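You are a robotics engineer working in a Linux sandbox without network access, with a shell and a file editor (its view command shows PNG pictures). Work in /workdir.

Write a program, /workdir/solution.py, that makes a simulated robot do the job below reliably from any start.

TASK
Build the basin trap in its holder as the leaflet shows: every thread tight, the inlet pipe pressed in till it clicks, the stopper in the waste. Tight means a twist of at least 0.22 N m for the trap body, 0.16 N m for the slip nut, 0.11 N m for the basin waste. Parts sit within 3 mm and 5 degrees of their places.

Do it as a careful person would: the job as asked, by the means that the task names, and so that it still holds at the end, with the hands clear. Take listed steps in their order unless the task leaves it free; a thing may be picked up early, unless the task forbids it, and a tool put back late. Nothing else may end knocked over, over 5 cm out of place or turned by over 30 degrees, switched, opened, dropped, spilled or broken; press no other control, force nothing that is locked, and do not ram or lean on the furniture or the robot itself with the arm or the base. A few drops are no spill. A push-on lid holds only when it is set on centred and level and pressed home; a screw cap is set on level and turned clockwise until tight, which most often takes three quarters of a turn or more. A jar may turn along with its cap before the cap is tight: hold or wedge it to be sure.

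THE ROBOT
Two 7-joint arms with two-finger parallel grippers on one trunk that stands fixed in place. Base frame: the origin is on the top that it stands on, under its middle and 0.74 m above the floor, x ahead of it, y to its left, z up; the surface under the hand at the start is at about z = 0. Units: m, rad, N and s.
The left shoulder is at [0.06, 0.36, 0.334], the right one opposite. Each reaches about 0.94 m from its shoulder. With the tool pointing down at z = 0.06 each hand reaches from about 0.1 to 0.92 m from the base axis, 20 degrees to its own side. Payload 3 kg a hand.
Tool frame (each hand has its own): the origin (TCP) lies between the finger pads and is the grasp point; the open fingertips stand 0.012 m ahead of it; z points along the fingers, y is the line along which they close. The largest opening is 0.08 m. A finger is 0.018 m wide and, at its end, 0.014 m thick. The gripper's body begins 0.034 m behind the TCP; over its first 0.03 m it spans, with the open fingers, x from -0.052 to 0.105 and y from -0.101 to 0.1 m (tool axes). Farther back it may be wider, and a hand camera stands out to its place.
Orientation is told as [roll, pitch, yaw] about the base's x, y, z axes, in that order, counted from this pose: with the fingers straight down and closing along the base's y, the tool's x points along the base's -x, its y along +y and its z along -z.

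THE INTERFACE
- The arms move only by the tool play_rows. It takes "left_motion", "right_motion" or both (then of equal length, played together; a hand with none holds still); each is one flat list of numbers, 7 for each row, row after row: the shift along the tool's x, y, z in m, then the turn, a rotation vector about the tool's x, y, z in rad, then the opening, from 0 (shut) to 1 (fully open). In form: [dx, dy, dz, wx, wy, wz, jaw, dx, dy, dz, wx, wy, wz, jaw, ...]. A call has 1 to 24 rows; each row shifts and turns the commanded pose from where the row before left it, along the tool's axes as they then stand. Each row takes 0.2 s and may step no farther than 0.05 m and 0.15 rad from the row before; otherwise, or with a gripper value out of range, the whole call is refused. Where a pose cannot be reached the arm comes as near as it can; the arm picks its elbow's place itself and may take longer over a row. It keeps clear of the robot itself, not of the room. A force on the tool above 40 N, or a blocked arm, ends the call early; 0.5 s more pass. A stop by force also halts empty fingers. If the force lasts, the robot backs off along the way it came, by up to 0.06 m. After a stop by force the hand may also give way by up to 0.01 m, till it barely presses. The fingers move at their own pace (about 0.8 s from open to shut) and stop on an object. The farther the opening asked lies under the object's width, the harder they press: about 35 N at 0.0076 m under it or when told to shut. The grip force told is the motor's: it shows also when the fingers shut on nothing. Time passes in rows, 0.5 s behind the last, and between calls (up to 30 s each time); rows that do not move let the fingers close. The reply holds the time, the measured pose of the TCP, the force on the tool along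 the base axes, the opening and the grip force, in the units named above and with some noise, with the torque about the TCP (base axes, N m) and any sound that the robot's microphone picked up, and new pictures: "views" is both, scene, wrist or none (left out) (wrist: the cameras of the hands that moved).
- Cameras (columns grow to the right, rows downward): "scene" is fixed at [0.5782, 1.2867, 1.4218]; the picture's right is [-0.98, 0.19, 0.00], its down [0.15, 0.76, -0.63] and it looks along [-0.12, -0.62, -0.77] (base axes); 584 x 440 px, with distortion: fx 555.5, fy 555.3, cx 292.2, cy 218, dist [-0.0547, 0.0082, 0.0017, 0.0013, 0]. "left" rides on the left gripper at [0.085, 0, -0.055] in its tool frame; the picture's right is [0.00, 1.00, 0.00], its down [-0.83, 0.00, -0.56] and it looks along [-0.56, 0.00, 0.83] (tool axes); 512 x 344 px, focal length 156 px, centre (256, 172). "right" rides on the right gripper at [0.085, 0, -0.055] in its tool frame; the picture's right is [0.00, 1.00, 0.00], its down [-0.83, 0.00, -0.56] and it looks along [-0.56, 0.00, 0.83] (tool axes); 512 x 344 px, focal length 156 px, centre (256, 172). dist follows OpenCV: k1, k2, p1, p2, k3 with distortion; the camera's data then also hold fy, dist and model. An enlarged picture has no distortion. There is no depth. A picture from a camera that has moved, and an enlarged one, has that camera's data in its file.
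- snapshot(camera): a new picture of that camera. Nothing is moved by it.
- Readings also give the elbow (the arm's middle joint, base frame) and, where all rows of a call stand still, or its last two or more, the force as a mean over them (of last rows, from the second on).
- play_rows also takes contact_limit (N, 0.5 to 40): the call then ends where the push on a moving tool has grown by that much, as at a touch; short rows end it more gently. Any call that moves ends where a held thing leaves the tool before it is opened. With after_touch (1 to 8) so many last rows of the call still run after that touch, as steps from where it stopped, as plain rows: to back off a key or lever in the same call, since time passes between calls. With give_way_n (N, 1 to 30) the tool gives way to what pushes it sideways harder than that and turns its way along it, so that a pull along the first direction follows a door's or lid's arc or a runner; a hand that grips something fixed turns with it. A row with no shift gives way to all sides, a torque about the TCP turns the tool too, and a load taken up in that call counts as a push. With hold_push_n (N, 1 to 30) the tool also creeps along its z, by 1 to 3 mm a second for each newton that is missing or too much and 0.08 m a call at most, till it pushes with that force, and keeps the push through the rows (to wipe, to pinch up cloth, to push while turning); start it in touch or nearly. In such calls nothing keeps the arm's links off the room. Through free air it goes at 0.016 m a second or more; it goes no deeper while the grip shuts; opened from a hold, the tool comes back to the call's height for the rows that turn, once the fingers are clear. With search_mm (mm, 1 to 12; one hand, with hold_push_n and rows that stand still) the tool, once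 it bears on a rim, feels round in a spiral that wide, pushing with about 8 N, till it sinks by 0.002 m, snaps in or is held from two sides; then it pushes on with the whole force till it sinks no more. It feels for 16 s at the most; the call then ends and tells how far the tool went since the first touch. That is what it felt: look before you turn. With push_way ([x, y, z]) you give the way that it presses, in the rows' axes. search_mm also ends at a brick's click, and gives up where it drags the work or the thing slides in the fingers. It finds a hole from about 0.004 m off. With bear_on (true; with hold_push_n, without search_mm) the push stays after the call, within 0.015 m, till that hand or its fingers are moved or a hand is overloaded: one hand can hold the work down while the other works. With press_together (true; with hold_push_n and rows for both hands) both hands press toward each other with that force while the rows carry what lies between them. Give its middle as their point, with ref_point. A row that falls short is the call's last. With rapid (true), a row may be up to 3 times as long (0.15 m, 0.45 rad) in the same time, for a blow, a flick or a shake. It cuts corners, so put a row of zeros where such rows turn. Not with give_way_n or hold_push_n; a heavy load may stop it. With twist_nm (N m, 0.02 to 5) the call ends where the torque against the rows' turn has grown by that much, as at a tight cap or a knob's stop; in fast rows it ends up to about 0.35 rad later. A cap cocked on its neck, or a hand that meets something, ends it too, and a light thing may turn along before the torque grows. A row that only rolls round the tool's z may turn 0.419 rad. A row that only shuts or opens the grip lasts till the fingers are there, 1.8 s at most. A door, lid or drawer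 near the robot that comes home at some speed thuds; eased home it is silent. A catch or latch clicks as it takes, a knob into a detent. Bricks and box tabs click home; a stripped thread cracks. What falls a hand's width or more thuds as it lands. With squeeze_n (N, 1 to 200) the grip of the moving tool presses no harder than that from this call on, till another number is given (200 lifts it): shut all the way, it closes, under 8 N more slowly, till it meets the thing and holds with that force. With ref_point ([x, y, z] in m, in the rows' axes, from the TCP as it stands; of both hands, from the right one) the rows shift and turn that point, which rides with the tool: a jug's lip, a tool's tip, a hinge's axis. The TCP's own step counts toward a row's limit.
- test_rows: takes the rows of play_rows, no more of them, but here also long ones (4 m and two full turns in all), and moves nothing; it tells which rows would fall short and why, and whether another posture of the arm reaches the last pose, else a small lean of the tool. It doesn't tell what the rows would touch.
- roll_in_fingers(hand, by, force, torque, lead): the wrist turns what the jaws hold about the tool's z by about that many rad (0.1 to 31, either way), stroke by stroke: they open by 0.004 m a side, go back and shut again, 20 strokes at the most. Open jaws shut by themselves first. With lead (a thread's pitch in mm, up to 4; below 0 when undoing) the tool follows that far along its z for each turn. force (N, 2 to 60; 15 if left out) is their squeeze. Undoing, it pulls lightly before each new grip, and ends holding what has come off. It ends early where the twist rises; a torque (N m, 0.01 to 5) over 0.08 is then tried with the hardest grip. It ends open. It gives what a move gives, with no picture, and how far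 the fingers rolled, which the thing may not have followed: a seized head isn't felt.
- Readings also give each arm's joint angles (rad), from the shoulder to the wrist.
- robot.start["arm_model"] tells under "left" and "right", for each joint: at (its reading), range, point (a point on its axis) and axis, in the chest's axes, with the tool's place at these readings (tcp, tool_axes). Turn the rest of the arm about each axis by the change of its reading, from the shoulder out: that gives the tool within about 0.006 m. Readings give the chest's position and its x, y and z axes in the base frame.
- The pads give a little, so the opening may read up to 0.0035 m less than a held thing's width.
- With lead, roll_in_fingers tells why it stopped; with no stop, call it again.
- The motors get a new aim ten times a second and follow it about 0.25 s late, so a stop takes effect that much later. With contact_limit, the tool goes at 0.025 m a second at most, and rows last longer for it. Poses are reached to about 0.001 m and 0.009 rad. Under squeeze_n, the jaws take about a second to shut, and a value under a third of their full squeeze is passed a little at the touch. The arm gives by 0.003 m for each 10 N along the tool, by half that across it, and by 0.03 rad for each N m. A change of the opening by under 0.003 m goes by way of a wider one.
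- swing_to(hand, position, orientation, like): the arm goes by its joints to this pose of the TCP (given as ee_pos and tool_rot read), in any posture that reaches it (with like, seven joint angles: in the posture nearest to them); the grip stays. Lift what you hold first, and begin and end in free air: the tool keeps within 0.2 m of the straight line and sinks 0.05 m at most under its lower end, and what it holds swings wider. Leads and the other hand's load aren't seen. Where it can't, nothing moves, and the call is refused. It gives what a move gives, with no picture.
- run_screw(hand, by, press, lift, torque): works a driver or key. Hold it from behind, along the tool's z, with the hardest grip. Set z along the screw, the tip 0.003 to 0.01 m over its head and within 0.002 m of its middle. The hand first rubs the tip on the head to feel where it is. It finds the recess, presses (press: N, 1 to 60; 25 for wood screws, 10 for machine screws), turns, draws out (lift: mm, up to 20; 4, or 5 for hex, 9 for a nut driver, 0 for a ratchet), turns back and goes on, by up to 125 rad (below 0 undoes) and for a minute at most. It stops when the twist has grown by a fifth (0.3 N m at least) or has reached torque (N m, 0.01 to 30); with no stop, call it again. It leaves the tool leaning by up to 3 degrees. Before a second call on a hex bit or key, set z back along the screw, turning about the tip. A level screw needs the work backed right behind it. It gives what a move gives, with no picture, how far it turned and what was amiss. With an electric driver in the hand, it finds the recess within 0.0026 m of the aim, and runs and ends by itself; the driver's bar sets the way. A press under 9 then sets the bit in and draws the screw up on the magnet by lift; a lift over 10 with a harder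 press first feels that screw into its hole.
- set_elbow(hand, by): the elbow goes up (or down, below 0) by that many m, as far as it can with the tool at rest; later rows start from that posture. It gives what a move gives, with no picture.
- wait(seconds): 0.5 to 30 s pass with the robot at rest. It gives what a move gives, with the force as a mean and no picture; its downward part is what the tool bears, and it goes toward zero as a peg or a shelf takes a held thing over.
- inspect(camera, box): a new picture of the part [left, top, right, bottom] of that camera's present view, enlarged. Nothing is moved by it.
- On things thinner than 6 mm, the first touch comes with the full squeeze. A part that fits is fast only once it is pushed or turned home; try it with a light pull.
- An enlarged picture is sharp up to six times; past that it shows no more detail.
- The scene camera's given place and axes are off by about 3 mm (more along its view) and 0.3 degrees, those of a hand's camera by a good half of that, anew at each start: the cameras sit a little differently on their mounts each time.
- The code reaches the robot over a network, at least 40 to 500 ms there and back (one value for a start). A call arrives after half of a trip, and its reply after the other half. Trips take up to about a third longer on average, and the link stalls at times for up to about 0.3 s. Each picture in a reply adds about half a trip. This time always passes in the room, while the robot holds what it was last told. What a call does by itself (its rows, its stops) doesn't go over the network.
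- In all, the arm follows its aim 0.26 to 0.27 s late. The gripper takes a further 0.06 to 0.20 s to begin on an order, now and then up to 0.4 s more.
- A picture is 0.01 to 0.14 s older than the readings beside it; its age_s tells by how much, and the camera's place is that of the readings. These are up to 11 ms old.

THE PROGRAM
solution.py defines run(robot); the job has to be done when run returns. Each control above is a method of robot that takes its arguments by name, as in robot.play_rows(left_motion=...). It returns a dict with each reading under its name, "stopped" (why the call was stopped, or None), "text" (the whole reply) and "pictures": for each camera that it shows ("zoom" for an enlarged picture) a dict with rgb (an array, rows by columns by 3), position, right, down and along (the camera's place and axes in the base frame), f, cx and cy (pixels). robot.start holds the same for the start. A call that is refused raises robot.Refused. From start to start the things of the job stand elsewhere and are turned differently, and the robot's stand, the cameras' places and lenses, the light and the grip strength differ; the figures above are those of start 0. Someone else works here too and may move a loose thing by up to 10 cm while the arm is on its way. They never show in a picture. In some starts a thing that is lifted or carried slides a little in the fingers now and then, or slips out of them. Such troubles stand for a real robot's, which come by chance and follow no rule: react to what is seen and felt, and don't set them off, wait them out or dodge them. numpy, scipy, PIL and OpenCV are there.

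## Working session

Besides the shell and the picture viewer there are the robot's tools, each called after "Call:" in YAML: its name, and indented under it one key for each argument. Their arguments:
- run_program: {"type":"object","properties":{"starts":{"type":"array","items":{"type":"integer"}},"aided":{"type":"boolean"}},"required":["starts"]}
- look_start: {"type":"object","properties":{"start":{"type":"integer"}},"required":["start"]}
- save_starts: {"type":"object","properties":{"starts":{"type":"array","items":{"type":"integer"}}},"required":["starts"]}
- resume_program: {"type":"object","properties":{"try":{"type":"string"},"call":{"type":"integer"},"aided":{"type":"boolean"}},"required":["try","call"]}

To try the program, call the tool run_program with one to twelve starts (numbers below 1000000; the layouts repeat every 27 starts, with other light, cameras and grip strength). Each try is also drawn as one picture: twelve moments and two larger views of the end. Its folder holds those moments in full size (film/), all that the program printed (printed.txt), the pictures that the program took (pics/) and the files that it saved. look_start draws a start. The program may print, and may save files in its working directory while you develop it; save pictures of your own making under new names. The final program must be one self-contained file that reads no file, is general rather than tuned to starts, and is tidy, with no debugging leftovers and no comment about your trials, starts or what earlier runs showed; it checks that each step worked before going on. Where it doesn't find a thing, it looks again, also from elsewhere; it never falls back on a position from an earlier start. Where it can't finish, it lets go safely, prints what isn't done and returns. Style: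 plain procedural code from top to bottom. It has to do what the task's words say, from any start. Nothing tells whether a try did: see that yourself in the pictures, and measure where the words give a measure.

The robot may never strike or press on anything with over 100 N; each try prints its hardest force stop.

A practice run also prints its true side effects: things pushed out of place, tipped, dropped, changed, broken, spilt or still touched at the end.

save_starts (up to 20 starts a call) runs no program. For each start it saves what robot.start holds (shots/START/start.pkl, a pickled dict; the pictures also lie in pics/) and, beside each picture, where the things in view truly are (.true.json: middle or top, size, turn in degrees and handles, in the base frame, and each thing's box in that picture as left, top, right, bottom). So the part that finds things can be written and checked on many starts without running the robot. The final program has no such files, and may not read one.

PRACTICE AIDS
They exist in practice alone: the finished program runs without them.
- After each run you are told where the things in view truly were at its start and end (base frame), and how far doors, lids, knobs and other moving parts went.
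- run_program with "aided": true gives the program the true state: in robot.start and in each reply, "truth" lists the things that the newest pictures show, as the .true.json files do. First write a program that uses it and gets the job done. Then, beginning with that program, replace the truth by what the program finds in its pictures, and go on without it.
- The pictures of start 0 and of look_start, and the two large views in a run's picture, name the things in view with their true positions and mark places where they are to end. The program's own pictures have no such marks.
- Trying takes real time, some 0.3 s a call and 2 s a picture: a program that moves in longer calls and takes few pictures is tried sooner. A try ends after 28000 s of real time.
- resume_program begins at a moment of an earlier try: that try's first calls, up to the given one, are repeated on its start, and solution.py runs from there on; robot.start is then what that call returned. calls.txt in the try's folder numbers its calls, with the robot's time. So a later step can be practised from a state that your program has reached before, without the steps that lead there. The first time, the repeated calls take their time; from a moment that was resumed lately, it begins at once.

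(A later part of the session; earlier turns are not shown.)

```bash
cd /workdir; cat src/45_fit.py src/47_find.py
```

```text
# ---------------------------------------------------------------- measuring by edges

# The shares of a thing's lines that edges bear out in a fit that is taken, and in one that is beyond doubt.
GOOD_FIT, SURE_FIT = 0.52, 0.65
# How far a fit may move a part that stands level, and one that may lie in any pose.
STANDING, FALLEN = [0.003, 0.003, 0, 0, 0, 0, 0.007], [0.003, 0.003, 0.002, 0.08, 0.08, 0.1, 0.004]


def edge_field(view, blur=0.0):
    """Products of the picture's slopes, from which follows how sharp an edge is in any direction."""
    if 'field' not in view:
        smooth = cv2.GaussianBlur(np.sqrt(view['rgb'] + 4), (0, 0), 0.9)
        across, down = cv2.Sobel(smooth, -1, 1, 0, ksize=1), cv2.Sobel(smooth, -1, 0, 1, ksize=1)
        view['field'] = np.dstack([(a * b).sum(-1) for a, b in ((across, across), (across, down), (down, down))])
    return cv2.GaussianBlur(view['field'], (0, 0), blur) if blur else view['field']


def sharpness(field, pixels, normals):
    """How much more the picture changes along the normals than across them."""
    xx, xy, yy = np.moveaxis(sample(field, pixels), -1, 0)
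    x, y = normals[..., 0], normals[..., 1]
    return np.sqrt(np.maximum((xx - yy) * (x * x - y * y) + 4 * xy * x * y, 0))


def hidden_by_part(name, points, eye):
    """Which points lie behind a part; the points and the eye are given in the part's frame."""
    part = PARTS[name]
    if 'section' not in part:
        section = cv2.fillPoly(np.zeros((480, 140), np.uint8), [np.int32(np.round(part['outline'] * 4000)) + 1], 1)
        part['section'] = cv2.erode(np.column_stack([section[:, 1], section[:, 1:]]), np.ones((3, 3), np.uint8))
    rays = points[:, None] + np.arange(0.0015, 0.15, 0.0008)[:, None] * unit(eye - points)[:, None]
    hidden = sample(part['section'], np.dstack([np.hypot(rays[..., 0], rays[..., 1]), rays[..., 2]]) * 4000 + 1) > 0
    if name == 'trap body':
        for near, far, radius in OUTLET + [0.0003, -0.0003, -0.0003]:
            hidden |= ((rays[..., 0] > near) & (rays[..., 0] < far)
                       & (np.hypot(rays[..., 1], rays[..., 2] - OUTLET_HEIGHT) < radius))
    return hidden.any(1)


def outlet_lines(eye):
    """Points on the rims and the contour of the trap body's outlet, with their directions."""
    axis, eye = np.eye(3)[0], eye - OUTLET_HEIGHT * UP
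    around = np.roll(heading(np.linspace(0, 2 * np.pi, 40, endpoint=False)), 1, -1)
    points = [reach * axis + OUTLET[1, 2] * around for reach in OUTLET[1, :2]]
    directions = [np.cross(axis, around)] * 2
    for near, far, radius in OUTLET:
        for side in (1, -1):
            angle = np.arctan2(eye[2], eye[1]) + side * np.arccos(min(radius / np.hypot(*eye[1:]), 1))
            points.append(np.linspace(near, far, 8)[1:-1, None] * axis + radius * np.roll(heading(angle), 1))
            directions.append(np.tile(axis, (6, 1)))
    return np.vstack(points) + OUTLET_HEIGHT * UP, np.vstack(directions)


def hex_lines(eye):
    """Points on the lower edges of the cup's hex foot that face the eye, with their directions."""
    outward = np.repeat(heading(np.arange(6) * np.pi / 3), 12, 0)
    along = np.cross(UP, outward)
    points = HEX_FOOT * (outward + np.tile(np.linspace(-0.5, 0.5, 12), 6)[:, None] * along)
    facing = ((eye - points) * outward).sum(1) > 0
    return points[facing], along[facing]


def round_lines(name, eye):
    """Points on the rims and the contour of a turned part, with their directions."""
    outline, around = PARTS[name]['outline'], heading(np.linspace(0, 2 * np.pi, 72, endpoint=False))
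    points = [radius * around + height * UP for radius, height in PARTS[name]['rims']]
    directions = [np.cross(UP, around)] * len(points)
    distance, facing = np.hypot(*eye[:2]), bearing(eye)
    for low, high in zip(outline, outline[1:]):
        if high[1] - low[1] > 0.012 and abs(high[0] - low[0]) < 0.0004 and distance > 1.3 * low[0]:
            wall = np.linspace(low, high, int((high[1] - low[1]) / 0.003))[1:-1]
            for side in (1, -1):
                points.append(wall[:, :1] * heading(facing + side * np.arccos(low[0] / distance)) + wall[:, 1:] * UP)
                directions.append(np.tile(UP, (len(wall), 1)))
    return np.vstack(points), np.vstack(directions)


def holder_lines():
    """Points on the upper edges of the holder's socket and plate, with their directions."""
    corners = heading(np.radians(np.arange(30, 391, 60))) / np.cos(np.pi / 6)
    rings = [corners * apothem + HOLDER_TOP * UP for apothem in HOLDER_HEXAGONS]
    rings.append(np.array([(1, 1, 1), (-1, 1, 1), (-1, -1, 1), (1, -1, 1), (1, 1, 1)]) * HOLDER_PLATE)
    sides = [(a, b) for ring in rings for a, b in zip(ring, ring[1:])]
    return (np.vstack([np.linspace(a, b, 16)[1:-1] for a, b in sides]),
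            np.vstack([np.tile(unit(b - a), (14, 1)) for a, b in sides]))


def hidden_by_others(name, points, eye):
    """Which points of a thing lie behind the other parts near it."""
    hidden = np.zeros(len(points), bool)
    for other, thing in S['things'].items():
        if other != name and len(points) and np.linalg.norm(thing['foot'][:2] - points[0, :2]) < 0.12:
            inward = np.linalg.inv(thing['axes']).T
            hidden |= hidden_by_part(other, (points - thing['foot']) @ inward, (eye - thing['foot']) @ inward)
    return hidden


def seen_lines(view, name, foot, axes, lines=None):
    """The points of a thing's lines that nothing hides in a view, in its own frame, and their normals there."""
    eye = camera(view)[0]
    if name == 'holder':
        local, directions = holder_lines()
    else:
        own_eye = np.linalg.solve(axes, eye - foot)
        local, directions = lines(own_eye) if lines else round_lines(name, own_eye)
        seen = ~hidden_by_part(name, local, own_eye)
        local, directions = local[seen], directions[seen]
    points = foot + local @ axes.T
    pixels = project(view, points)
    seen = in_picture(view, pixels, 3) & ~hidden_by_robot(view, points, 0.0) & ~hidden_by_others(name, points, eye)
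    along = unit(project(view, points + 1e-4 * directions @ axes.T) - pixels + 1e-9)
    return local[seen], (along[:, ::-1] * [-1, 1])[seen]


def seek(views, name, foot, axes, reach):
    """The place within reach along the base axes at which a thing's lines lie best on edges, and how well."""
    lines = [seen_lines(view, name, foot, axes) for view in views]
    step = max(np.linalg.norm(reach) / 16, 0.0005)
    offsets = np.stack(np.meshgrid(*[np.arange(-int(r / step), int(r / step) + 1) * step for r in reach]), -1)
    feet = foot + offsets.reshape(-1, 3)
    scores = np.zeros(len(feet))
    for view, (local, normals) in zip(views, lines):
        blur = 0.3 * step * view['f'] / np.linalg.norm(foot - view['place'])
        pixels = project(view, feet[:, None] + local[::2] @ axes.T)
        scores += np.tanh(sharpness(edge_field(view, blur), pixels, normals[::2]) / 0.5).sum(1)
    return feet[scores.argmax()], scores.max() / max(sum(len(local[::2]) for local, _ in lines), 20)


def nearest_edges(view, pixels, normals, reach):
    """How far along the normals the best near edge lies from each pixel, and how much to trust it."""
    offsets, rows = np.arange(-reach - 0.5, reach + 0.6, 0.5), np.arange(len(pixels))
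    sharp = sharpness(edge_field(view, 0.6), pixels[:, None] + offsets[:, None] * normals[:, None], normals[:, None])
    peaks = (sharp[:, 1:-1] >= sharp[:, 2:]) & (sharp[:, 1:-1] >= sharp[:, :-2])
    best = np.argmax(peaks * sharp[:, 1:-1] * np.exp(-0.5 * (offsets[1:-1] / reach) ** 2), 1)
    window = np.clip(best[:, None] + 1 + np.arange(-4, 5), 0, len(offsets) - 1)
    top = sharp[rows, best + 1]
    mass = np.maximum(sharp[rows[:, None], window] - 0.75 * top[:, None], 0) + 1e-9
    return (mass * offsets[window]).sum(1) / mass.sum(1), peaks[rows, best] * ramp(top, 0.08, 0.5)


def fit(views, name, foot, axes, spread, reaches=(6, 4, 3, 3), about=None):
    """Adjust a thing's pose to the views' edges.

    Spread tells how far to trust, in this order: its place and its turn (in the frame given as about, else at its
    foot along the base axes), its width, and the place and the turn of the camera on its mount.
    Gives the foot, the axes, the mount's error and the share of the thing's lines that edges bear out.
    """
    error, spread = S['mount error'][views[0]['hand']], np.pad(spread, (0, 13 - len(spread)))
    free, change = np.eye(13)[spread > 0], np.zeros(13)
    origin, frame = about or (foot, np.eye(3))

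    def posed(change):
        turn = turned(frame @ change[3:6])
        return origin + frame @ change[:3] + turn @ (foot - origin), turn @ axes

    def pixels(change, view, local):
        place, turn = posed(change)
        return project(view, place + (local + change[6] * local * [1, 1, 0]) @ turn.T, error + change[7:])

    for reach in reaches:
        slopes, offsets, trust = [], [], []
        for view in views:
            local, normals = seen_lines(view, name, *posed(change))
            here = pixels(change, view, local)
            offset, weight = nearest_edges(view, here, normals, reach)
            slopes.append([((pixels(change + 1e-6 * one, view, local) - here) * normals).sum(1) / 1e-6 for one in free])
            offsets.append(offset)
            trust.append(weight)
        slopes, offsets, trust = np.hstack(slopes).T, np.hstack(offsets), np.hstack(trust)
        move, stiffness = np.zeros(len(free)), (free @ spread) ** -2.0
        for _ in range(6):
            weight = trust / (1 + ((offsets - slopes @ move) / (reach / 4)) ** 2) / 9
            move = np.linalg.solve(slopes.T @ (slopes * weight[:, None]) + np.diag(stiffness),
                                   slopes.T @ (weight * offsets) - stiffness * (free @ change))
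        change = change + move @ free
    borne_out = (np.sqrt(trust) * (np.abs(offsets - slopes @ move) < 1.5)).sum() / max(len(trust), 40)
    return *posed(change), error + change[7:], borne_out


def likely_fits(view, name, guesses, reach, spread, about=None):
    """Fits from the few most promising of these guesses of a part's foot and axes, each moved within reach."""
    sought = sorted(((*seek([view], name, *guess, reach), guess[1]) for guess in guesses), key=lambda one: -one[1])
    return [fit([view], name, foot, axes, spread, about=about) for foot, _, axes in sought[:8]]


def fit_or_seek(view, name, guesses, reach, spread, about=None):
    """Fit a part from the first of the guesses; if that is poor, a clearly better fit from any of them wins."""
    wide = max(0.0015 * view['f'] / np.linalg.norm(guesses[0][0] - view['place']), 4)
    first = fit([view], name, *guesses[0], spread, (wide, (wide + 4) / 2, 4, 3, 3), about)
    if first[3] > SURE_FIT:
        return first
    other = max(likely_fits(view, name, guesses, reach, spread, about), key=lambda one: one[3])
    return other if other[3] > first[3] + 0.12 else first


def fit_fallen(view, name, middle, reach, known=()):
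    """Fit a part that lies near a place in any pose, on the table or on the holder or the board there.

    Of the fits, known ones included, that wins whose lines speak most for it.
    """
    part = PARTS[name]
    under = max([top for thing, (x, y, radius, top) in obstacles() if thing in ('holder', 'board')
                 and np.hypot(middle[0] - x, middle[1] - y) < radius + part['radius']] + [0])
    poses = [(0, 0)] + [(np.pi, 0)] * (name not in SEALS)
    poses += [(tilt, yaw) for tilt in part['lying'] for yaw in YAWS]
    poses += [(0.25, yaw) for yaw in YAWS[::3] if under]
    guesses = []
    for tilt, yaw in poses:
        axes = turned(yaw * UP) @ turned([0, tilt, 0])
        foot = middle - axes[:, 2] * part['height'] / 2
        guesses.append((np.append(foot[:2], foot_height(name, axes) + under / 2), axes))
    return max([*known, *likely_fits(view, name, guesses, (reach, reach, under / 2), FALLEN)],
               key=lambda one: (one[3] - 0.4) * len(seen_lines(view, name, *one[:2])[0]))


def best_turn(views, name, lines, reach):
    """Turn a part about its own axis, within reach, to where the lines lie best on edges; gives how well they do."""
    thing, scores = S['things'][name], []
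    turns = np.arange(-reach, reach, np.radians(1 if reach < 1 else 3))
    fields = [edge_field(view, 1.5) for view in views]
    for turn in turns:
        axes, total, count = thing['axes'] @ turned(turn * UP), 0, 15
        for view, field in zip(views, fields):
            local, normals = seen_lines(view, name, thing['foot'], axes, lines)
            total += np.tanh(sharpness(field, project(view, thing['foot'] + local @ axes.T), normals) / 0.5).sum()
            count += len(local)
        scores.append(total / count)
    offsets = wrap(turns - turns[np.argmax(scores)], 2 * reach)
    weight = np.maximum(np.array(scores) - 0.8 * max(scores), 1e-9) * (np.abs(offsets) < 0.15)
    thing['axes'] = thing['axes'] @ turned((turns[np.argmax(scores)] + weight @ offsets / weight.sum()) * UP)
    return max(scores)


def ring_match(view, name, likeness, foot, axes):
    """How much of a ring in this pose has its colour in the view."""
    outline, around = PARTS[name]['outline'], heading(np.linspace(0, 2 * np.pi, 30, endpoint=False))
    inset = outline.mean(0) + 0.6 * (outline - outline.mean(0))
    points = foot + np.vstack([radius * around + height * UP for radius, height in inset]) @ axes.T
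    points = points[~hidden_by_others(name, points, camera(view)[0])]
    return sample(likeness, project(view, points)).sum() / max(len(points), 20)


# ---------------------------------------------------------------- finding things on the table

MAP_CORNER, MAP_STEP, MAP_SIZE = np.array([-0.15, -0.6]), 0.0015, (800, 1000)


def map_points(every):
    x, y = np.meshgrid(np.arange(0, MAP_SIZE[0], every), np.arange(0, MAP_SIZE[1], every))
    return np.dstack([np.dstack([x, y]) * MAP_STEP + MAP_CORNER, 0 * x])


def table_map(views):
    """Views from one place, the widest first, laid out on the table's plane."""
    points, eye = map_points(1), camera(views[0])[0]
    rgb, seen = np.zeros(points.shape, np.float32), np.zeros(points.shape[:2], bool)
    for view in views:
        pixels = project(view, points)
        inside = in_picture(view, pixels)
        rgb[inside], seen = sample(view['rgb'], pixels[inside]), seen | inside
    coarse = map_points(4)
    hidden = hidden_by_robot(views[0], coarse.reshape(-1, 3)).reshape(coarse.shape[:2])
    seen &= cv2.resize(hidden.astype(np.float32), MAP_SIZE) < 0.5
    seen &= np.linalg.norm(points[..., :2] - eye[:2], axis=-1) < 2.2 * eye[2]
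    near = rgb[seen & (np.linalg.norm(points[..., :2] - [0.3, 0.1], axis=-1) < 0.5)][::7]
    blueness = (near[:, 2] - near[:, 0]) / (near.sum(1) + 12)
    table = np.median(near[blueness >= np.percentile(blueness, 85) - 0.06], axis=0)
    balance = S['balance'].setdefault(views[0]['hand'], np.float32(TABLE_COLOUR / table))
    return dict(colour_classes(cv2.GaussianBlur(rgb, (0, 0), 0.6) * balance), eye=eye, seen=np.float32(seen),
                views=views)


def on_map(chart, layer, points):
    """A layer's values where the camera sees these points in space."""
    eye = chart['eye']
    scale = eye[2] / np.maximum(eye[2] - points[..., 2:], 1e-3)
    return sample(chart[layer], (eye[:2] + (points[..., :2] - eye[:2]) * scale - MAP_CORNER) / MAP_STEP)


def mask_solids(chart):
    """Mark as unseen what lies behind the leaflet or the trap, or beyond the table."""
    coarse, eye = map_points(4), chart['eye']
    hidden = np.zeros(coarse.shape[:2], bool)
    for height in np.arange(0, min(LEAFLET_HEIGHT, eye[2]), 0.01):
        points = coarse + (eye - coarse) * height / eye[2]
        if 'leaflet' in S['solids']:
            planes = S['solids']['leaflet']
            hidden |= (points @ planes[:, :3].T - planes[:, 3]).max(-1) < 0.003
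        if S['built'] and height < trap_top():
            hidden |= np.linalg.norm(points[..., :2] - S['holder'][:2], axis=-1) < 0.031
    if S['table'] is not None:
        hidden |= (coarse @ S['table'][:, :3].T - S['table'][:, 3]).max(-1) > 0
    chart['seen'] *= cv2.resize(hidden.astype(np.float32), MAP_SIZE) < 0.5


def placed(local, poses):
    """Points of a thing in the base frame, for rows of its x, y and yaw."""
    along = heading(poses[:, 2:3])
    return (poses[:, None] * [1, 1, 0] + local[:, :1] * along + local[:, 1:2] * np.cross(UP, along)
            + local[:, 2:] * UP)


def find_flat_thing(charts, colour, inside, outside, filling, yaws, coarse):
    """The x, y and yaw at which points inside a border have the colour and points outside it the table's."""
    def score(poses, spread):
        total = weight = filled = room = 0
        for chart in charts:
            inner, outer = placed(inside(spread), poses), placed(outside(spread), poses)
            seen = on_map(chart, 'seen', inner) * on_map(chart, 'seen', outer)
            total = total + (seen * on_map(chart, colour, inner) * on_map(chart, 'table', outer)).sum(1)
            weight = weight + seen.sum(1)
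            middle = placed(filling, poses)
            seen = on_map(chart, 'seen', middle)
            filled, room = filled + (seen * on_map(chart, colour, middle)).sum(1), room + seen.sum(1)
        return total / (weight + 0.2 * len(inside(spread))) * filled / (room + 1)

    spots = map_points(int(coarse / MAP_STEP)).reshape(-1, 3)
    spots = spots[np.max([on_map(chart, 'seen', spots) * on_map(chart, colour, spots) for chart in charts], 0) > 0.3]
    spots = spots[np.linalg.norm(spots, axis=1) < 0.85]
    if not len(spots):
        return np.zeros(3), 0.0
    scores = np.array([score(spots + yaw * UP, coarse) for yaw in yaws])
    turn, spot = np.unravel_index(scores.argmax(), scores.shape)
    best, steps = spots[spot] + yaws[turn] * UP, np.array([coarse, coarse, yaws[1] - yaws[0]])
    grid = np.mgrid[-4:5, -4:5, -4:5].reshape(3, -1).T / 4
    for share in (1.5, 0.7, 0.3):
        poses = best + grid * steps * share
        scores = score(poses, max(0.004, coarse * share / 3))
        top = scores > 0.98 * scores.max()
        best = poses[top].mean(0) if top.any() else best
    return best, scores.max()


def find_slab(charts, colour, size):
    """The place of a rectangular slab."""
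    side = np.linspace(-0.8, 0.8, 6)
    border = np.array([(s, e) for e in (-1, 1) for s in side] + [(e, s) for e in (-1, 1) for s in side])
    outward = np.pad(np.trunc(border), ((0, 0), (0, 1)))
    border = np.column_stack([border * size[:2], np.full(len(border), size[2] / 2)])
    return find_flat_thing(charts, colour, lambda spread: border - spread * outward,
                           lambda spread: border + (spread + 0.003) * outward, border * [0.5, 0.6, 2],
                           np.radians(np.arange(0, 180, 7.5)), 0.009)


def find_leaflet(charts):
    """The leaflet's faces as planes; its pose is that of the middle of its foot, with y to the back."""
    half, slope = LEAFLET_WIDTH / 2, unit(np.array([0, LEAFLET_LEAN, LEAFLET_HEIGHT]))
    across, rise = np.eye(3)[0], np.linspace(0.01, 0.16, 5)
    border = np.array([x * across for x in np.linspace(-0.9, 0.9, 10) * half]
                      + [e * half * across + r * slope for e in (-1, 1) for r in rise])
    inward = np.array([slope] * 10 + [across] * 5 + [-across] * 5)
    outward = np.array([[0, -1, 0]] * 10 + [-across] * 5 + [across] * 5)
    filling = np.array([x * half * across + r * slope for x in (-.8, -.3, .3, .8) for r in (0.04, 0.12, 0.2)])
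    shifted = np.array([0, -0.02, 0])
    place, score = find_flat_thing(charts, 'pale', lambda spread: border + spread * inward + shifted,
                                   lambda spread: border + spread * outward + shifted, filling + shifted,
                                   np.radians(np.arange(0, 360, 7.5)), 0.024)
    x = heading(place[2])
    y, foot = np.cross(UP, x), placed(shifted[None], place[None])[0, 0]
    front = slope[1] * UP - slope[2] * y
    return np.array([[*x, x @ foot + half], [*-x, half - x @ foot], [*y, y @ foot + LEAFLET_DEPTH],
                     [*UP, LEAFLET_HEIGHT], [*front, front @ foot]]), score


def find_table(charts):
    """The table's edges as outward normals and distances, the far one first; they are square with the holder."""
    across = heading(S['holder'][2] + np.pi / 2)
    away = across * np.sign(across @ S['solids']['leaflet'][2, :3])
    sides = heading(bearing(away) + np.arange(4) * np.pi / 2)
    points = map_points(4)
    table = np.max([on_map(chart, 'seen', points) * on_map(chart, 'table', points) for chart in charts], 0) > 0.8
    table = cv2.morphologyEx(table.astype(np.uint8), cv2.MORPH_OPEN, np.ones((5, 5))) > 0
    return np.column_stack([sides, np.percentile(points[table] @ sides.T, 99.8, axis=0)])


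def outline_score(chart, name, feet):
    """How well an upright part with its foot at these places matches its colour's outline, and how much is seen."""
    part, eye, corners = PARTS[name], chart['eye'], PARTS[name]['hull']
    around = heading(np.linspace(0, 2 * np.pi, 20, endpoint=False))[:, :2]
    scale = eye[2] / (eye[2] - feet[:, 2:] - corners[:, 1])
    reach = ((feet[:, :2] - eye[:2]) @ around.T)[..., None] + corners[:, 0]
    outermost = (reach * scale[:, None]).argmax(-1)
    scale = np.take_along_axis(scale, outermost, 1)[..., None]
    border = eye[:2] + (feet[:, None, :2] - eye[:2] + corners[outermost, :1] * around) * scale

    def layer(kind, outward):
        return sample(chart[kind], (border + outward * around - MAP_CORNER) / MAP_STEP)

    seen = layer('seen', 0.003) * layer('seen', -0.003)
    match = layer(part['colour'], -0.0022) * (1 - layer(part['colour'], 0.003))
    return (seen * match).mean(1), seen.mean(1)


def rest_height(name, places):
    """How high the foot of a part lies at these places: seals rest on the ribs of their board."""
    if name not in SEALS or S['board'] is None:
        return np.zeros(len(places))
    along = heading(S['board'][2])[:2]
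    local = (places[:, :2] - S['board'][:2]) @ np.array([along, [-along[1], along[0]]]).T
    return np.where((np.abs(local) < BOARD[:2]).all(1), RIB_TOP, 0.0)


def stands_level(name):
    """Whether a part stands upright on the table, or a seal on its rib."""
    thing = S['things'][name]
    return thing['axes'][2, 2] > 0.997 and abs(thing['foot'][2] - rest_height(name, thing['foot'][None])[0]) < 0.004


def outline_candidates(charts, name, count=4):
    """The few places where a part's outline fits best."""
    part, feet = PARTS[name], map_points(2)
    near = np.zeros(feet.shape[:2], np.float32)
    for chart in charts:
        size = int(2 * part['radius'] / MAP_STEP) | 1
        chart['near'] = cv2.blur(chart[part['colour']] * chart['seen'], (size, size))
        near = np.maximum(near, on_map(chart, 'near', feet + part['height'] / 2 * UP))
    likely = (near > (0.08 if name in SEALS else 0.25)) & (np.linalg.norm(feet, axis=-1) < 0.95)
    if not likely.any():
        return []
    feet[likely, 2] = rest_height(name, feet[likely])
    match, weight = np.zeros_like(near), np.zeros_like(near)
    for chart in charts:
        one = np.zeros_like(near)
        one[likely], seen = outline_score(chart, name, feet[likely])
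        match += (one + cv2.dilate(one, np.ones((3, 3)))) / 2
        weight[likely] += seen
    score, found = match * likely / np.maximum(weight + 0.1, 0.8), []
    while len(found) < count and score.max() > 0.15:
        best = np.unravel_index(score.argmax(), score.shape)
        found.append((feet[best].copy(), float(score[best])))
        score[np.linalg.norm(feet[..., :2] - feet[best][:2], axis=-1) < 0.03] = 0
    return found


def stray_patches(chart, name):
    """The middles of the few largest patches of a part's colour that no known thing accounts for."""
    part, points, eye = PARTS[name], map_points(2).reshape(-1, 3), chart['eye']
    points = points[on_map(chart, part['colour'], points) * on_map(chart, 'seen', points) > 0.4]
    for thing, (x, y, radius, top) in obstacles():
        if thing != 'board' and (thing != 'holder' or part['colour'] in ('pale', 'chrome')):
            rays = points + (eye - points) * np.linspace(0, top / eye[2], 8)[:, None, None]
            points = points[np.hypot(rays[..., 0] - x, rays[..., 1] - y).min(0) > radius + 0.002]
    size, patches = np.hypot(part['radius'], part['height'] / 2) + 0.008, []
    while len(patches) < 3 and len(points) > 8:
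        near = np.linalg.norm(points[::len(points) // 500 + 1, None] - points, axis=-1) < size
        middle = points[near[near.sum(1).argmax()]].mean(0)
        patches.append(middle + (eye - middle) * min(part['radius'], part['height'] / 2) / eye[2])
        points = points[np.linalg.norm(points - middle, axis=1) > size]
    holder = np.append(S['holder'][:2], 0)
    if np.linalg.norm((eye - holder)[:2]) < 0.2:
        patches += list(holder + 0.055 * heading(YAWS[::4]))
    return patches


def sharpest_views(charts, point):
    """Of each chart that sees a point, the view that shows it best."""
    return [max(chart['views'], key=lambda view: (in_picture(view, project(view, point), 30), view['f']))
            for chart in charts if on_map(chart, 'seen', point) > 0.5]


def find_parts(charts, names):
    """Give each of these parts the free place at which its outline and its edges fit best, if there is one."""
    found = []
    for name in names:
        for foot, score in outline_candidates(charts, name):
            views, fits = sharpest_views(charts, foot + PARTS[name]['height'] / 2 * UP), []
            for view in views:
                near = seek([view], name, foot, np.eye(3), (0.008, 0.008, 0))[0]
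                fits.append(fit([view], name, near, np.eye(3), [0.003, 0.003], (3, 3)))
            if fits:
                found.append((score + np.mean([one[3] for one in fits]), name, max(fits, key=lambda one: one[3])[0],
                              views))
    for score, name, foot, views in sorted(found, key=lambda one: -one[0]):
        taken = any(np.linalg.norm(thing['foot'][:2] - foot[:2]) < 0.03 for thing in S['things'].values())
        if score > 1.0 and name not in S['things'] and not taken:
            S['things'][name] = dict(foot=foot, axes=np.eye(3))
            if name == 'trap body':
                best_turn(views, name, outlet_lines, np.pi)
```

```bash
cd /workdir; cat src/50_plan.py src/60_look.py
```

```text
# ---------------------------------------------------------------- planning

def obstacles():
    """Upright cylinders that stand for the things on the table: name, then x, y, radius and top."""
    found = []
    if S['holder'] is not None:
        found += [('holder', (*S['holder'][:2], 0.078, 0.012)), ('holder', (*S['holder'][:2], 0.04, HOLDER_TOP))]
    if S['board'] is not None:
        along = heading(S['board'][2])[:2]
        found += [('board', (*(S['board'][:2] + s * along), 0.048, RIB_TOP)) for s in np.linspace(-0.08, 0.08, 5)]
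    for name, thing in S['things'].items():
        if name != S['held']:
            part, axis = PARTS[name], thing['axes'][:, 2]
            middle, lean = thing['foot'] + axis * part['height'] / 2, np.hypot(*axis[:2])
            top = middle[2] + abs(axis[2]) * part['height'] / 2 + lean * part['radius']
            found.append((name, (*middle[:2], np.hypot(part['radius'], lean * part['height'] / 2), top)))
            if name == 'trap body':
                outlet = thing['foot'] + thing['axes'] @ [0.038, 0, OUTLET_HEIGHT]
                found.append(('outlet', (*outlet[:2], 0.026, outlet[2] + OUTLET[1, 2])))
    return found


def trap_top():
    return max([HOLDER_TOP] + [S['things'][name]['foot'][2] + PARTS[name]['height'] for name in S['built']])


def free_spots(near):
    """Some places on the table before the robot that have room all round, the best first."""
    spots, best = map_points(10).reshape(-1, 3), []
    posts = [cylinder[:3] for _, cylinder in obstacles()] + [(x, y, 0.15) for x, y, _ in [*SHOULDERS, 0 * UP]]
    room = np.min([np.hypot(spots[:, 0] - x, spots[:, 1] - y) - radius for x, y, radius in posts]
                  + [(spots @ planes[:, :3].T - planes[:, 3]).max(1) - 0.08 for planes in S['solids'].values()]
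                  + [(S['table'][:, 3] - spots @ S['table'][:, :3].T).min(1), spots[:, 0] - 0.1,
                     0.78 - np.linalg.norm(spots, axis=1)], 0)
    order = np.argsort(np.linalg.norm(spots - near, axis=1) + 6 * np.maximum(0.11 - room, 0))
    for spot in spots[order[room[order] > 0.06]]:
        if len(best) < 10 and all(np.linalg.norm(spot - other) > 0.055 for other in best):
            best.append(spot)
    return best


def plan_column(hand, low, rise, axes, opening, skip=(), way=UP, tries=6):
    """The ways, best first, in which a tool with any of these axes can draw back from its low place."""
    index, q = postures(hand, low, axes, tries)
    if not len(q):
        return []
    low, way = (np.broadcast_to(vectors, (len(axes), 3))[index] for vectors in (low, way))
    axes, track, gap, good = axes[index], [], np.ones(len(q)), np.ones(len(q), bool)
    for distance in np.linspace(0, rise, int(rise / 0.03) + 2):
        q, done = inverse(hand, low + distance * way, axes, q, rounds=8)
        track.append(q)
        gap, good = np.minimum(gap, clearance(hand, q, opening, skip=skip, alone=True)), good & done
    cost = (np.maximum(awkwardness(hand, track[0]), awkwardness(hand, q)) + 1000 * np.maximum(0.04 - gap, 0) ** 2
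            + 0.015 / (np.clip(gap, 0, 0.04) + 0.002))
    return [dict(hand=hand, cost=cost[i], index=index[i], axes=axes[i], way=way[i], track=np.array(track)[:, i],
                 opening=opening) for i in np.argsort(cost) if good[i] and gap[i] > 0]


def cheapest(plans, what):
    if not plans:
        raise Trouble('no arm can reach ' + what)
    return min(plans, key=lambda plan: plan['cost'])


def nearest_plan(plans, what):
    """The best of the plans, counting how far their arms have to swing."""
    return cheapest([dict(plan, cost=plan['cost'] + 0.07 * np.abs(plan['track'][-1] - joints(plan['hand'])).max())
                     for plan in plans], what)


def wide_opening(name):
    """An opening that clears a part where it is gripped."""
    return 2 * PARTS[name]['radius'] + 0.011 if name in SEALS else min(STEPS[name]['width'] + 0.025, FULL_OPENING)


def finger_depth(axes):
    """How far below the TCP the lowest corner of a fingertip lies."""
    return FINGER_WIDTH / 2 * abs(axes[2, 0]) - FINGERTIP * axes[2, 2]


def above_table(place, axes):
    """Whether the gripper's body clears the table in this pose."""
    return place[2] + (HAND_BALLS[:, :3] @ axes[2] - HAND_BALLS[:, 3]).min() > 0.005


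def placing_axes(name, hold, free=False):
    """Tool axes that stand a held part upright, and turned as the holder or the leaflet asks unless free."""
    tilt = np.cross(hold[1][:, 2], -UP)
    size = np.arctan2(np.linalg.norm(tilt), -hold[1][2, 2])
    level = turned(unit(tilt) * size) if size > 0.03 else np.eye(3)
    front, yaws = TOOL_DOWN @ level @ hold[1][:, 0], YAWS
    if name == 'trap cup' and not free:
        yaws = S['holder'][2] + np.arange(6) * np.pi / 3 - bearing(front)
    if name == 'trap body' and not free:
        yaws = np.array([bearing(S['table'][3]) + TURN_TO_TIGHT - bearing(front)])
    return tool_axes(yaws) @ level


def plan_over_trap(hand, name, foot_in_hand, axes):
    """Ways, best first, to lower a held part from above the trap to its place; a thread wants room in the wrist."""
    rest = np.append(S['holder'][:2], trap_top() if name in SEALS else STEPS[name]['seat'])
    plans = plan_column(hand, rest - axes @ foot_in_hand, trap_top() + (0.03 if name in SEALS else 0.022) - rest[2],
                        axes, wide_opening(name), S['built'] + ['holder', 'outlet'])
    for plan in plans if STEPS[name]['twist'] else []:
        plan['cost'] += 0.15 * (plan['track'][0, 6] - S['arm'][hand]['range'][6].mean()) ** 2
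    return sorted(plans, key=lambda plan: plan['cost'])


def plan_set_down(hand):
    """A way to set the held part on a free spot: upright, else so that it tips upright, else lying."""
    name, (foot_in_hand, axes_in_hand) = S['held'], S['hold']
    part, spots = PARTS[name], free_spots(S['things'][name]['foot'] * [1, 1, 0])
    upright, lean = placing_axes(name, S['hold'], free=True), np.arctan2(axes_in_hand[0, 2], -axes_in_hand[2, 2])
    choices = [(share * part['tipping'], gap) for gap in (0, 0.014) for share in (0, 0.3, 0.6, 0.85)]
    for tilt, gap in choices + sorted((lying + more, 0) for lying in part['lying'] for more in (0, 0.25, 0.5)):
        axes = upright @ turned([0, -np.copysign(tilt, lean), 0])
        feet = -part['height'] / 2 * axes @ axes_in_hand[:, 2]
        feet[:, 2] = foot_height(name, axes[0] @ axes_in_hand) + gap
        if above_table(feet[0] - axes[0] @ foot_in_hand, axes[0]):
            plans = [dict(plan, cost=plan['cost'] + 0.25 * rank, foot=spot + feet[plan['index']], tilt=tilt, gap=gap)
                     for rank, spot in enumerate(spots)
                     for plan in plan_column(hand, spot + feet - axes @ foot_in_hand, 0.07, axes, FULL_OPENING)]
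            if plans:
                return nearest_plan(plans, 'the table')
    raise Trouble('there is no room to set the %s down' % name)


def level_grasps(name):
    """Ways to grip a part that stands level: tool axes, the TCP as seen from the part's foot, and a cost."""
    grip, on_rib = STEPS[name]['grip'], S['things'][name]['foot'][2] > RIB_TOP / 2
    choices = [(S['board'][2] + np.add.outer([np.pi / 2, -np.pi / 2], np.multiply(shares, ASLANT[name])).ravel(),
                grip, cost) for shares, cost in (([0, -0.3, 0.3], 0), ([-0.65, 0.65], 1), ([-1, 1], 2)) if on_rib]
    for yaws, grip, cost in choices + [(YAWS, max(grip, FINGERTIP + 0.001), 12 * on_rib)]:
        for lean in LEANS:
            axes = tool_axes(yaws) @ turned([0, lean, 0])
            yield axes, (grip + finger_depth(axes[0]) - FINGERTIP) * UP, cost + 4 * (lean != 0) + 2 * abs(lean)


def fallen_grasps(name):
    """The same for a part in any pose: the fingers close across its axis, and lean so that they can stand it up.

    Where there is no room for that, they take it askew by its middle.
    """
    foot, axis, part = S['things'][name]['foot'], S['things'][name]['axes'][:, 2], PARTS[name]
    height, width = part['height'], 2 * part['radius']
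    grip = np.clip(height - 0.034, 0.006, 0.018) if axis[2] < -0.33 else min(STEPS[name]['grip'], height - 0.004)
    for yaw in bearing(axis) + YAWS[::2]:
        skew = np.arcsin(min(abs(heading(yaw + np.pi / 2) @ axis), 0.999))
        span = min((width + FINGER_WIDTH * np.sin(skew)) / np.cos(skew), width * np.cos(skew) + height * np.sin(skew))
        if skew > 0.1 and (span > FULL_OPENING - 0.007 or name in SEALS):
            continue
        for lean in (0, 0.3, -0.3, -0.5, 0.6, 0.8, 1.0):
            axes = tool_axes(yaw) @ turned([0, lean, 0])
            release = np.arctan2(axis @ axes[:, 0], -axis @ axes[:, 2])
            short = max(release - 1.1, -0.65 - release, 0)
            cost = 4 * short + 10 * (short > 0.85 * part['tipping']) + 0.7 * abs(lean) + abs(release)
            offset = (0 if name in SEALS else grip if skew < 0.1 else height / 2) * axis
            offset[2] = max(offset[2], finger_depth(axes) + 0.0015 - (0 if name in SEALS else foot[2]))
            yield axes[None], offset, cost + 8 * (skew > 0.1) + 4 * skew
            if name not in SEALS and skew < 0.1:
                yield axes[None], offset + 0.006 * UP, cost + 0.5


def plan_grasp(name):
    """The best hand and way to take a part from where it is.

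    A part that has fallen or has to be taken aslant is only set aside, unless it is a seal.
    Otherwise the same hand must also be able to set it on the trap.
    """
    thing, level, plans = S['things'][name], stands_level(name), []
    opening = wide_opening(name) if level or name in SEALS else FULL_OPENING
    for axes, offset, cost in sorted((level_grasps if level else fallen_grasps)(name), key=lambda choice: choice[2]):
        if plans and cost > cheapest(plans, name)['cost']:
            break
        if not above_table(thing['foot'] + offset, axes[0]):
            continue
        aside = name not in SEALS and not (level and axes[0, 2, 2] < -0.999)
        own = [name] + (['board'] if level else ['board', 'holder']) * int(name in SEALS and thing['foot'][2] > 0.005)
        own += ['outlet'] * int(name == 'trap body' and (not aside or abs(thing['axes'][2, 2]) < 0.5))
        hold = -offset @ axes[0], axes[0].T @ thing['axes']
        for hand in HANDS:
            grasps = plan_column(hand, thing['foot'] + offset, foot_height(name, -thing['axes']) + 0.05 - offset[2],
                                 axes, opening, own, unit(UP - axes[:, :, 2]), 6 if level else 12)
            over = [dict(cost=2, track=np.zeros((0, 7)))]
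            if grasps and not aside:
                over = plan_over_trap(hand, name, hold[0], placing_axes(name, hold, free=True))
            for plan in grasps if over else []:
                plan['cost'] += cost + over[0]['cost'] + 0.15 * (hand != S['hand'])
                plan['cost'] += outlet_cost(plan, over) if name == 'trap body' and not aside else 0
                plans.append(dict(plan, offset=offset, aside=aside, level=level,
                                  busy=np.vstack([plan['track'][::-1], over[0]['track']])))
    return cheapest(plans, 'the ' + name)


def outlet_cost(grasp, over):
    """What speaks against a grasp of the trap body: an outlet out of sight, or an awkward turn to set it on."""
    outlet = grasp['axes'].T @ S['things']['trap body']['axes']
    wanted = placing_axes('trap body', (None, outlet))[0]
    costs = [plan['cost'] for plan in over if plan['axes'][:, 1] @ wanted[:, 1] > 0.99]
    return 2 * (outlet[0, 0] - 0.3) ** 2 + min(costs + [over[0]['cost'] + 5]) - over[0]['cost']


def plan_steadying():
    """A way for one hand to hold the inlet pipe from the side, with one for the other to turn the waste above it."""
    inlet, inward = S['things']['inlet pipe']['foot'], heading(YAWS)
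    level = np.stack([np.tile(-UP, (len(YAWS), 1)), np.cross(UP, inward), inward], -1) @ turned([0, 0.07, 0])
    neck = np.append(inlet[:2], STEADY_HEIGHT) - 0.003 * inward
    flange = np.append(inlet[:2], STEPS['basin waste']['seat'] + STEPS['basin waste']['grip'])
    swing = np.outer([-0.5, 0, 0.5], np.eye(7)[6]) * STROKE
    pairs = []
    for hand in HANDS:
        helper = other_hand(hand)
        turns = plan_column(hand, flange, 0.04, tool_axes(YAWS), FULL_OPENING, S['built'])
        for side in plan_column(helper, neck, 0.07, level, 0.06, S['built'], -level[:, :, 2], tries=16)[:40]:
            theirs, radii = robot_balls(helper, side['track'][0], 0.04)
            for turn in [one for one in turns if (one['index'] - side['index']) % (len(YAWS) // 2) == 0][:4]:
                low, high = turn['track'][0] + swing, turn['track'][-1] + swing
                gaps = np.array([ball_gap(*robot_balls(hand, q, FULL_OPENING), theirs[0], radii).min()
                                 for q in (low, high)]) - [0.012, ARM_GAP + 0.004]
                cost = side['cost'] + awkwardness(hand, low).max() + 1500 * (np.maximum(0.025 - gaps, 0) ** 2).sum()
                pairs += [dict(cost=cost, side=side, turn=turn)] * int(gaps.min() > 0)
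    return cheapest(pairs, 'the inlet pipe from the side')


def make_room(hand, busy):
    """Have the other arm wait where it is clear of this hand's arm in the busy postures."""
    other, busy = other_hand(hand), np.vstack([busy, np.linspace(joints(hand), busy[0], 6)])
    parks = np.array([joints(other)] + [[swing, lift, 0, bend, 0, np.pi - lift - bend, -0.8]
                                        for swing in np.linspace(-2.7, 2.7, 28)
                                        for lift, bend in ((-0.1, 2.15), (-0.5, 2.4), (-0.9, 2.5), (-0.9, 2.2))])
    middles, radii = robot_balls(hand, busy, FULL_OPENING)
    gap = ball_gap(*robot_balls(other, parks, FULL_OPENING), middles.reshape(-1, 3), np.tile(radii, len(busy)))
    room = np.array([clearance(other, q, FULL_OPENING, alone=True) for q in np.linspace(parks, parks[0], 6)[:-2]])
    distance = np.abs(parks - parks[0])[:, :6].max(1)
    cost = (400 * np.maximum(0.08 - gap, 0) ** 2 + 2000 * np.maximum(0.03 - room[0], 0) ** 2
            + 100 * ((gap < ARM_GAP + 0.004) | (room[0] < 0.002)) - 15 * np.minimum(room.min(0), 0)
            + 0.04 * distance + 0.1 * (distance > 0) + 0.3 * np.maximum(parks[:, 0], 0))
    for best in np.argsort(cost)[:6]:
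        if best == 0 or find_way(other, parks[best]):
            return travel(other, parks[best]) if best else None


def go_to_start(plan):
    """Bring a plan's hand to the far end of its way, with the other arm clear of it."""
    make_room(plan['hand'], plan.get('busy', plan['track'][::-1]))
    travel(plan['hand'], plan['track'][-1])


# ---------------------------------------------------------------- looking round

SURVEY_POSES = {'left': ([0.42, 0.42, 0.45], -np.pi / 2), 'right': ([0.36, -0.16, 0.45], np.pi / 2)}
SURVEY_BOXES = ([86, 0, 266, 121], [246, 0, 426, 121], [86, 105, 266, 226], [246, 105, 426, 226])
LOOKOUTS = np.array([(x, y, 0) for x in (0.25, 0.55) for y in (-0.15, 0.15, 0.45)])


def wide_chart(hand):
    return table_map([snapshot(hand)] + [enlarge(hand, box) for box in SURVEY_BOXES])


def find_furniture(charts):
    """Find the leaflet, the holder, the table's edges and the board; tells whether the first two are plain to see."""
    S['solids']['leaflet'], leaflet_score = find_leaflet(charts)
    for chart in charts:
        mask_solids(chart)
    S['holder'], holder_score = find_slab(charts, 'pale', HOLDER_PLATE)
    if leaflet_score < 0.2 or holder_score < 0.5:
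        return False
    S['table'] = find_table(charts)
    S['solids']['wall'] = -S['table'][:1]
    for chart in charts:
        mask_solids(chart)
    find_board(charts)
    return True


def find_board(charts):
    board, score = find_slab(charts, 'wood', BOARD)
    if score > 0.3:
        S['board'] = board


def survey():
    """Raise both hands and find everything on the table from there; look again from the side if need be."""
    call('play_rows', **{hand + '_motion': [0, 0, (pose(hand)[0][2] - 0.44) / 6, 0, 0, 0, 1] * 6 for hand in HANDS})
    charts = []
    for aside in ([0, 0, 0], [0.08, -0.1, 0]):
        for hand, (place, yaw) in SURVEY_POSES.items():
            glide(hand, np.add(place, aside), tool_axes(yaw), stride=0.045)
        charts += [wide_chart(hand) for hand in HANDS]
        if find_furniture(charts):
            break
    else:
        raise Trouble('the holder or the leaflet is not to be seen')
    find_parts(charts, list(STEPS))
    for name in STEPS:
        if name not in S['things']:
            search(name, charts=charts)


def chart_over(spot):
    """A chart of the table round a spot, in a list that is empty if no hand can get above it."""
    for offset in [0 * UP, *(0.1 * heading(YAWS[::6]))]:
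        plans = [plan for hand in HANDS
                 for plan in plan_column(hand, spot * [1, 1, 0] + offset + 0.33 * UP, 0, tool_axes(YAWS[::2]), 0.08)]
        if plans:
            break
    else:
        return []
    for plan in plans:
        plan['cost'] += 0.3 * (plan['hand'] != S['hand']) + S['random'].uniform(0, 0.3)
    plan = cheapest(plans, 'a place to look from')
    go_to_start(plan)
    hand, around = plan['hand'], spot * [1, 1, 0] + 0.16 * heading(YAWS)
    chart = table_map([snapshot(hand), close_up(hand, around)])
    mask_solids(chart)
    return [chart]


def find_fallen(chart, name):
    """Look closely, from where the chart was just made, at each patch that may be the part in any pose."""
    hand, part, best = chart['views'][0]['hand'], PARTS[name], GOOD_FIT
    for middle in stray_patches(chart, name):
        view = close_up(hand, middle + (np.hypot(part['radius'], part['height'] / 2) + 0.03) * heading(YAWS))
        foot, axes, _, quality = fit_fallen(view, name, middle, 0.02)
        if quality > best:
            S['things'][name], best = dict(foot=foot, axes=axes), quality
            S['fallen'].add(name)
            if name == 'trap body':
                best_turn([view], name, outlet_lines, np.pi)
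        if best > SURE_FIT:
            return


def search(name, near=None, charts=()):
    """Look for a part from above: twice round where it was last known, then all over the table."""
    charts = list(charts)
    spots = list(LOOKOUTS) if near is None else [near, near, *sorted(LOOKOUTS, key=lambda s: np.linalg.norm(s - near))]
    for spot in spots:
        for chart in chart_over(spot):
            charts = charts[-3:] + [chart]
            if name in SEALS:
                find_board(charts)
            if name in S['fallen']:
                find_fallen(chart, name)
            if name not in S['things']:
                find_parts(charts, [name])
            if name not in S['things'] and name not in S['fallen']:
                find_fallen(chart, name)
        if name in S['things']:
            return


def calibrate(hand):
    """Learn from three views of the holder how the hand's camera sits, and where this arm finds the socket."""
    middle, views = np.append(S['holder'][:2], 0), []
    for height in (0.062, 0.1, 0.15):
        plans = plan_column(hand, middle + height * UP, 0.01, tool_axes(YAWS), FULL_OPENING)
        for _ in range(3):
            if plans:
                plan = nearest_plan(plans, 'the holder')
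                go_to_start(plan)
                views.append(close_up(hand, middle + 0.065 * heading(YAWS)))
                plans = [one for one in plans if one['axes'][:, 1] @ plan['axes'][:, 1] < 0.3]
        if len(views) >= 3:
            foot, axes, error, quality = fit(views, 'holder', middle, turned(S['holder'][2] * UP),
                                             [0.004, 0.004, 0, 0, 0, 0.03, 0] + [0.003] * 3 + [0.004] * 3,
                                             (24, 16, 10, 6, 4, 3, 3))
            if quality > GOOD_FIT:
                S['holder'], S['mount error'][hand] = np.append(foot[:2], bearing(axes[:, 0])), error
                S['socket'][hand] = foot
                return
    raise Trouble('the %s camera cannot measure the holder' % hand)


def measure_on_table(hand, name):
    """Measure a part from just above it; tells whether it is there."""
    thing, fallen = S['things'][name], name in S['fallen']
    view = close_up(hand, cage(name, thing['foot'], thing['axes'], 0.03 if name == 'trap body' or fallen else 0.012))
    foot, axes = seek([view], name, thing['foot'], thing['axes'], (0.01, 0.01, 0))[0], thing['axes']
    if fallen:
        foot, axes, _, quality = fit_fallen(view, name, foot + axes[:, 2] * PARTS[name]['height'] / 2, 0.02,
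                                            [fit([view], name, foot, axes, FALLEN)])
        thing.update(foot=foot, axes=axes)
        if stands_level(name):
            foot, axes = np.append(foot[:2], rest_height(name, foot[None])), turned(bearing(axes[:, 0]) * UP)
    if stands_level(name):
        thing['foot'], thing['axes'], _, quality = fit([view], name, foot, axes, STANDING)
    if name == 'trap body' and quality > GOOD_FIT:
        best_turn([view], name, outlet_lines, np.pi)
    return quality > GOOD_FIT


def held_pose(hand):
    """The held part, with its pose brought up to date."""
    (tcp, tool), thing = pose(hand), S['things'][S['held']]
    thing['foot'], thing['axes'] = tcp + tool @ S['hold'][0], tool @ S['hold'][1]
    return thing


def measure_hold(hand, view):
    """Measure how the held part sits in the fingers; if it is not where it was, see where it has slid to."""
    name, thing, (tcp, tool) = S['held'], held_pose(hand), pose(hand)
    swings = [turned(lean * tool[:, 1]) for lean in sorted(0.07 * np.arange(-6, 7), key=abs)]
    best = fit_or_seek(view, name, [(tcp + swing @ (thing['foot'] - tcp), swing @ thing['axes']) for swing in swings],
                       (0.004, 0.004, 0.012),
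                       [0.0006, 0.0015, 0.002, 0.015, 0.03, 0, 0.02 if name in SOFT_SEALS else 0.007], (tcp, tool))
    if best[3] > GOOD_FIT - 0.1:
        thing['foot'], thing['axes'] = best[:2]
        if name == 'trap cup':
            best_turn([view], name, hex_lines, np.pi / 6)
        if name == 'trap body':
            best_turn([view], name, outlet_lines, 0.3)
        S['hold'] = tool.T @ (thing['foot'] - tcp), tool.T @ thing['axes']


def measure_mouth(hand, view):
    """The middle of the trap's top, and whether the view shows enough of the topmost part to bear it out."""
    if not S['built']:
        return S['socket'][hand] + trap_top() * UP, True
    name = max(S['built'], key=lambda one: STEPS[one]['seat'] + PARTS[one]['height'])
    thing = S['things'][name]
    foot, axes, _, quality = fit_or_seek(view, name, [(thing['foot'], thing['axes'])], (0.003, 0.003, 0),
                                         [0.0015, 0.0015, 0.0005, 0.01, 0.01, 0, 0.007])
    seen = quality > GOOD_FIT - 0.1 and len(seen_lines(view, name, foot, axes)[0]) > 70
    if seen:
        thing['foot'], thing['axes'] = np.append(foot[:2], STEPS[name]['seat']), axes
    return np.append((thing['foot'] + thing['axes'][:, 2] * PARTS[name]['height'])[:2], trap_top()), seen


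def measure_on_trap(hand, name):
    """How far above its seat a part stands on the trap, on its highest side; None if it is not to be seen there."""
    thing, seat = S['things'][name], STEPS[name]['seat']
    axes, foot = turned(bearing(thing['axes'][:, 0]) * UP), np.append(thing['foot'][:2], seat + 0.003)
    view = close_up(hand, cage(name, foot, axes, 0.03 if name == 'trap body' else 0.012))
    guesses = [(seek([view], name, foot, axes, (0.002, 0.002, 0.007))[0], axes), (foot + 0.009 * UP, axes)]
    guesses += [(foot + 0.003 * UP, turned(tilt * way) @ axes) for tilt in (0.15, 0.3) for way in heading(YAWS[::3])]
    foot, axes, _, quality = fit_or_seek(view, name, guesses, (0.005, 0.005, 0.006),
                                         [0.001, 0.001, 0.002, 0.03, 0.03, 0, 0.004])
    if quality < GOOD_FIT - 0.1:
        return None
    thing['foot'], thing['axes'] = np.append(foot[:2], max(foot[2], seat)), axes
    if name == 'trap body':
        best_turn([view], name, outlet_lines, np.pi)
    return foot[2] - seat + PARTS[name]['radius'] * np.hypot(*axes[:2, 2])


def ring_high_side(hand, name, rim, doubt):
    """Look at a ring on the trap: None if it is down beyond the doubt, else the way in which it hangs highest.

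    A neck seal that is part of the way down its pipe counts as down, for the slip nut takes it along.
    """
    seat, radii = np.append(rim[:2], STEPS[name]['seat']), PARTS[name]['outline'][:, 0]
    view = close_up(hand, np.vstack([cage(name, foot, np.eye(3), 0.008) for foot in (seat, rim)]))
    likeness = colour_classes(cv2.GaussianBlur(view['rgb'], (0, 0), 1) * S['balance'][hand])[PARTS[name]['colour']]
    down = max(ring_match(view, name, likeness, seat + aside + height * UP, np.eye(3))
               for aside in [0 * UP, *(0.001 * heading(YAWS[::4]))]
               for height in ((0, 0.002, 0.005) if name == 'neck seal' else (0,)))
    hanging, angle = max(
        (ring_match(view, name, likeness, rim + (RIMS[name][1] - radius * np.cos(tilt)) * heading(angle)
                    - radius * np.sin(tilt) * UP, turned(tilt * np.cross(heading(angle), UP))), angle)
        for angle in YAWS for tilt in (0.05, 0.2, 0.32, 0.45) for radius in (radii.min(), radii.max()))
    if max(down, hanging) < 0.45:
        raise Missing('the %s is not on the trap' % name)
    return None if down > hanging + doubt else heading(angle)
```

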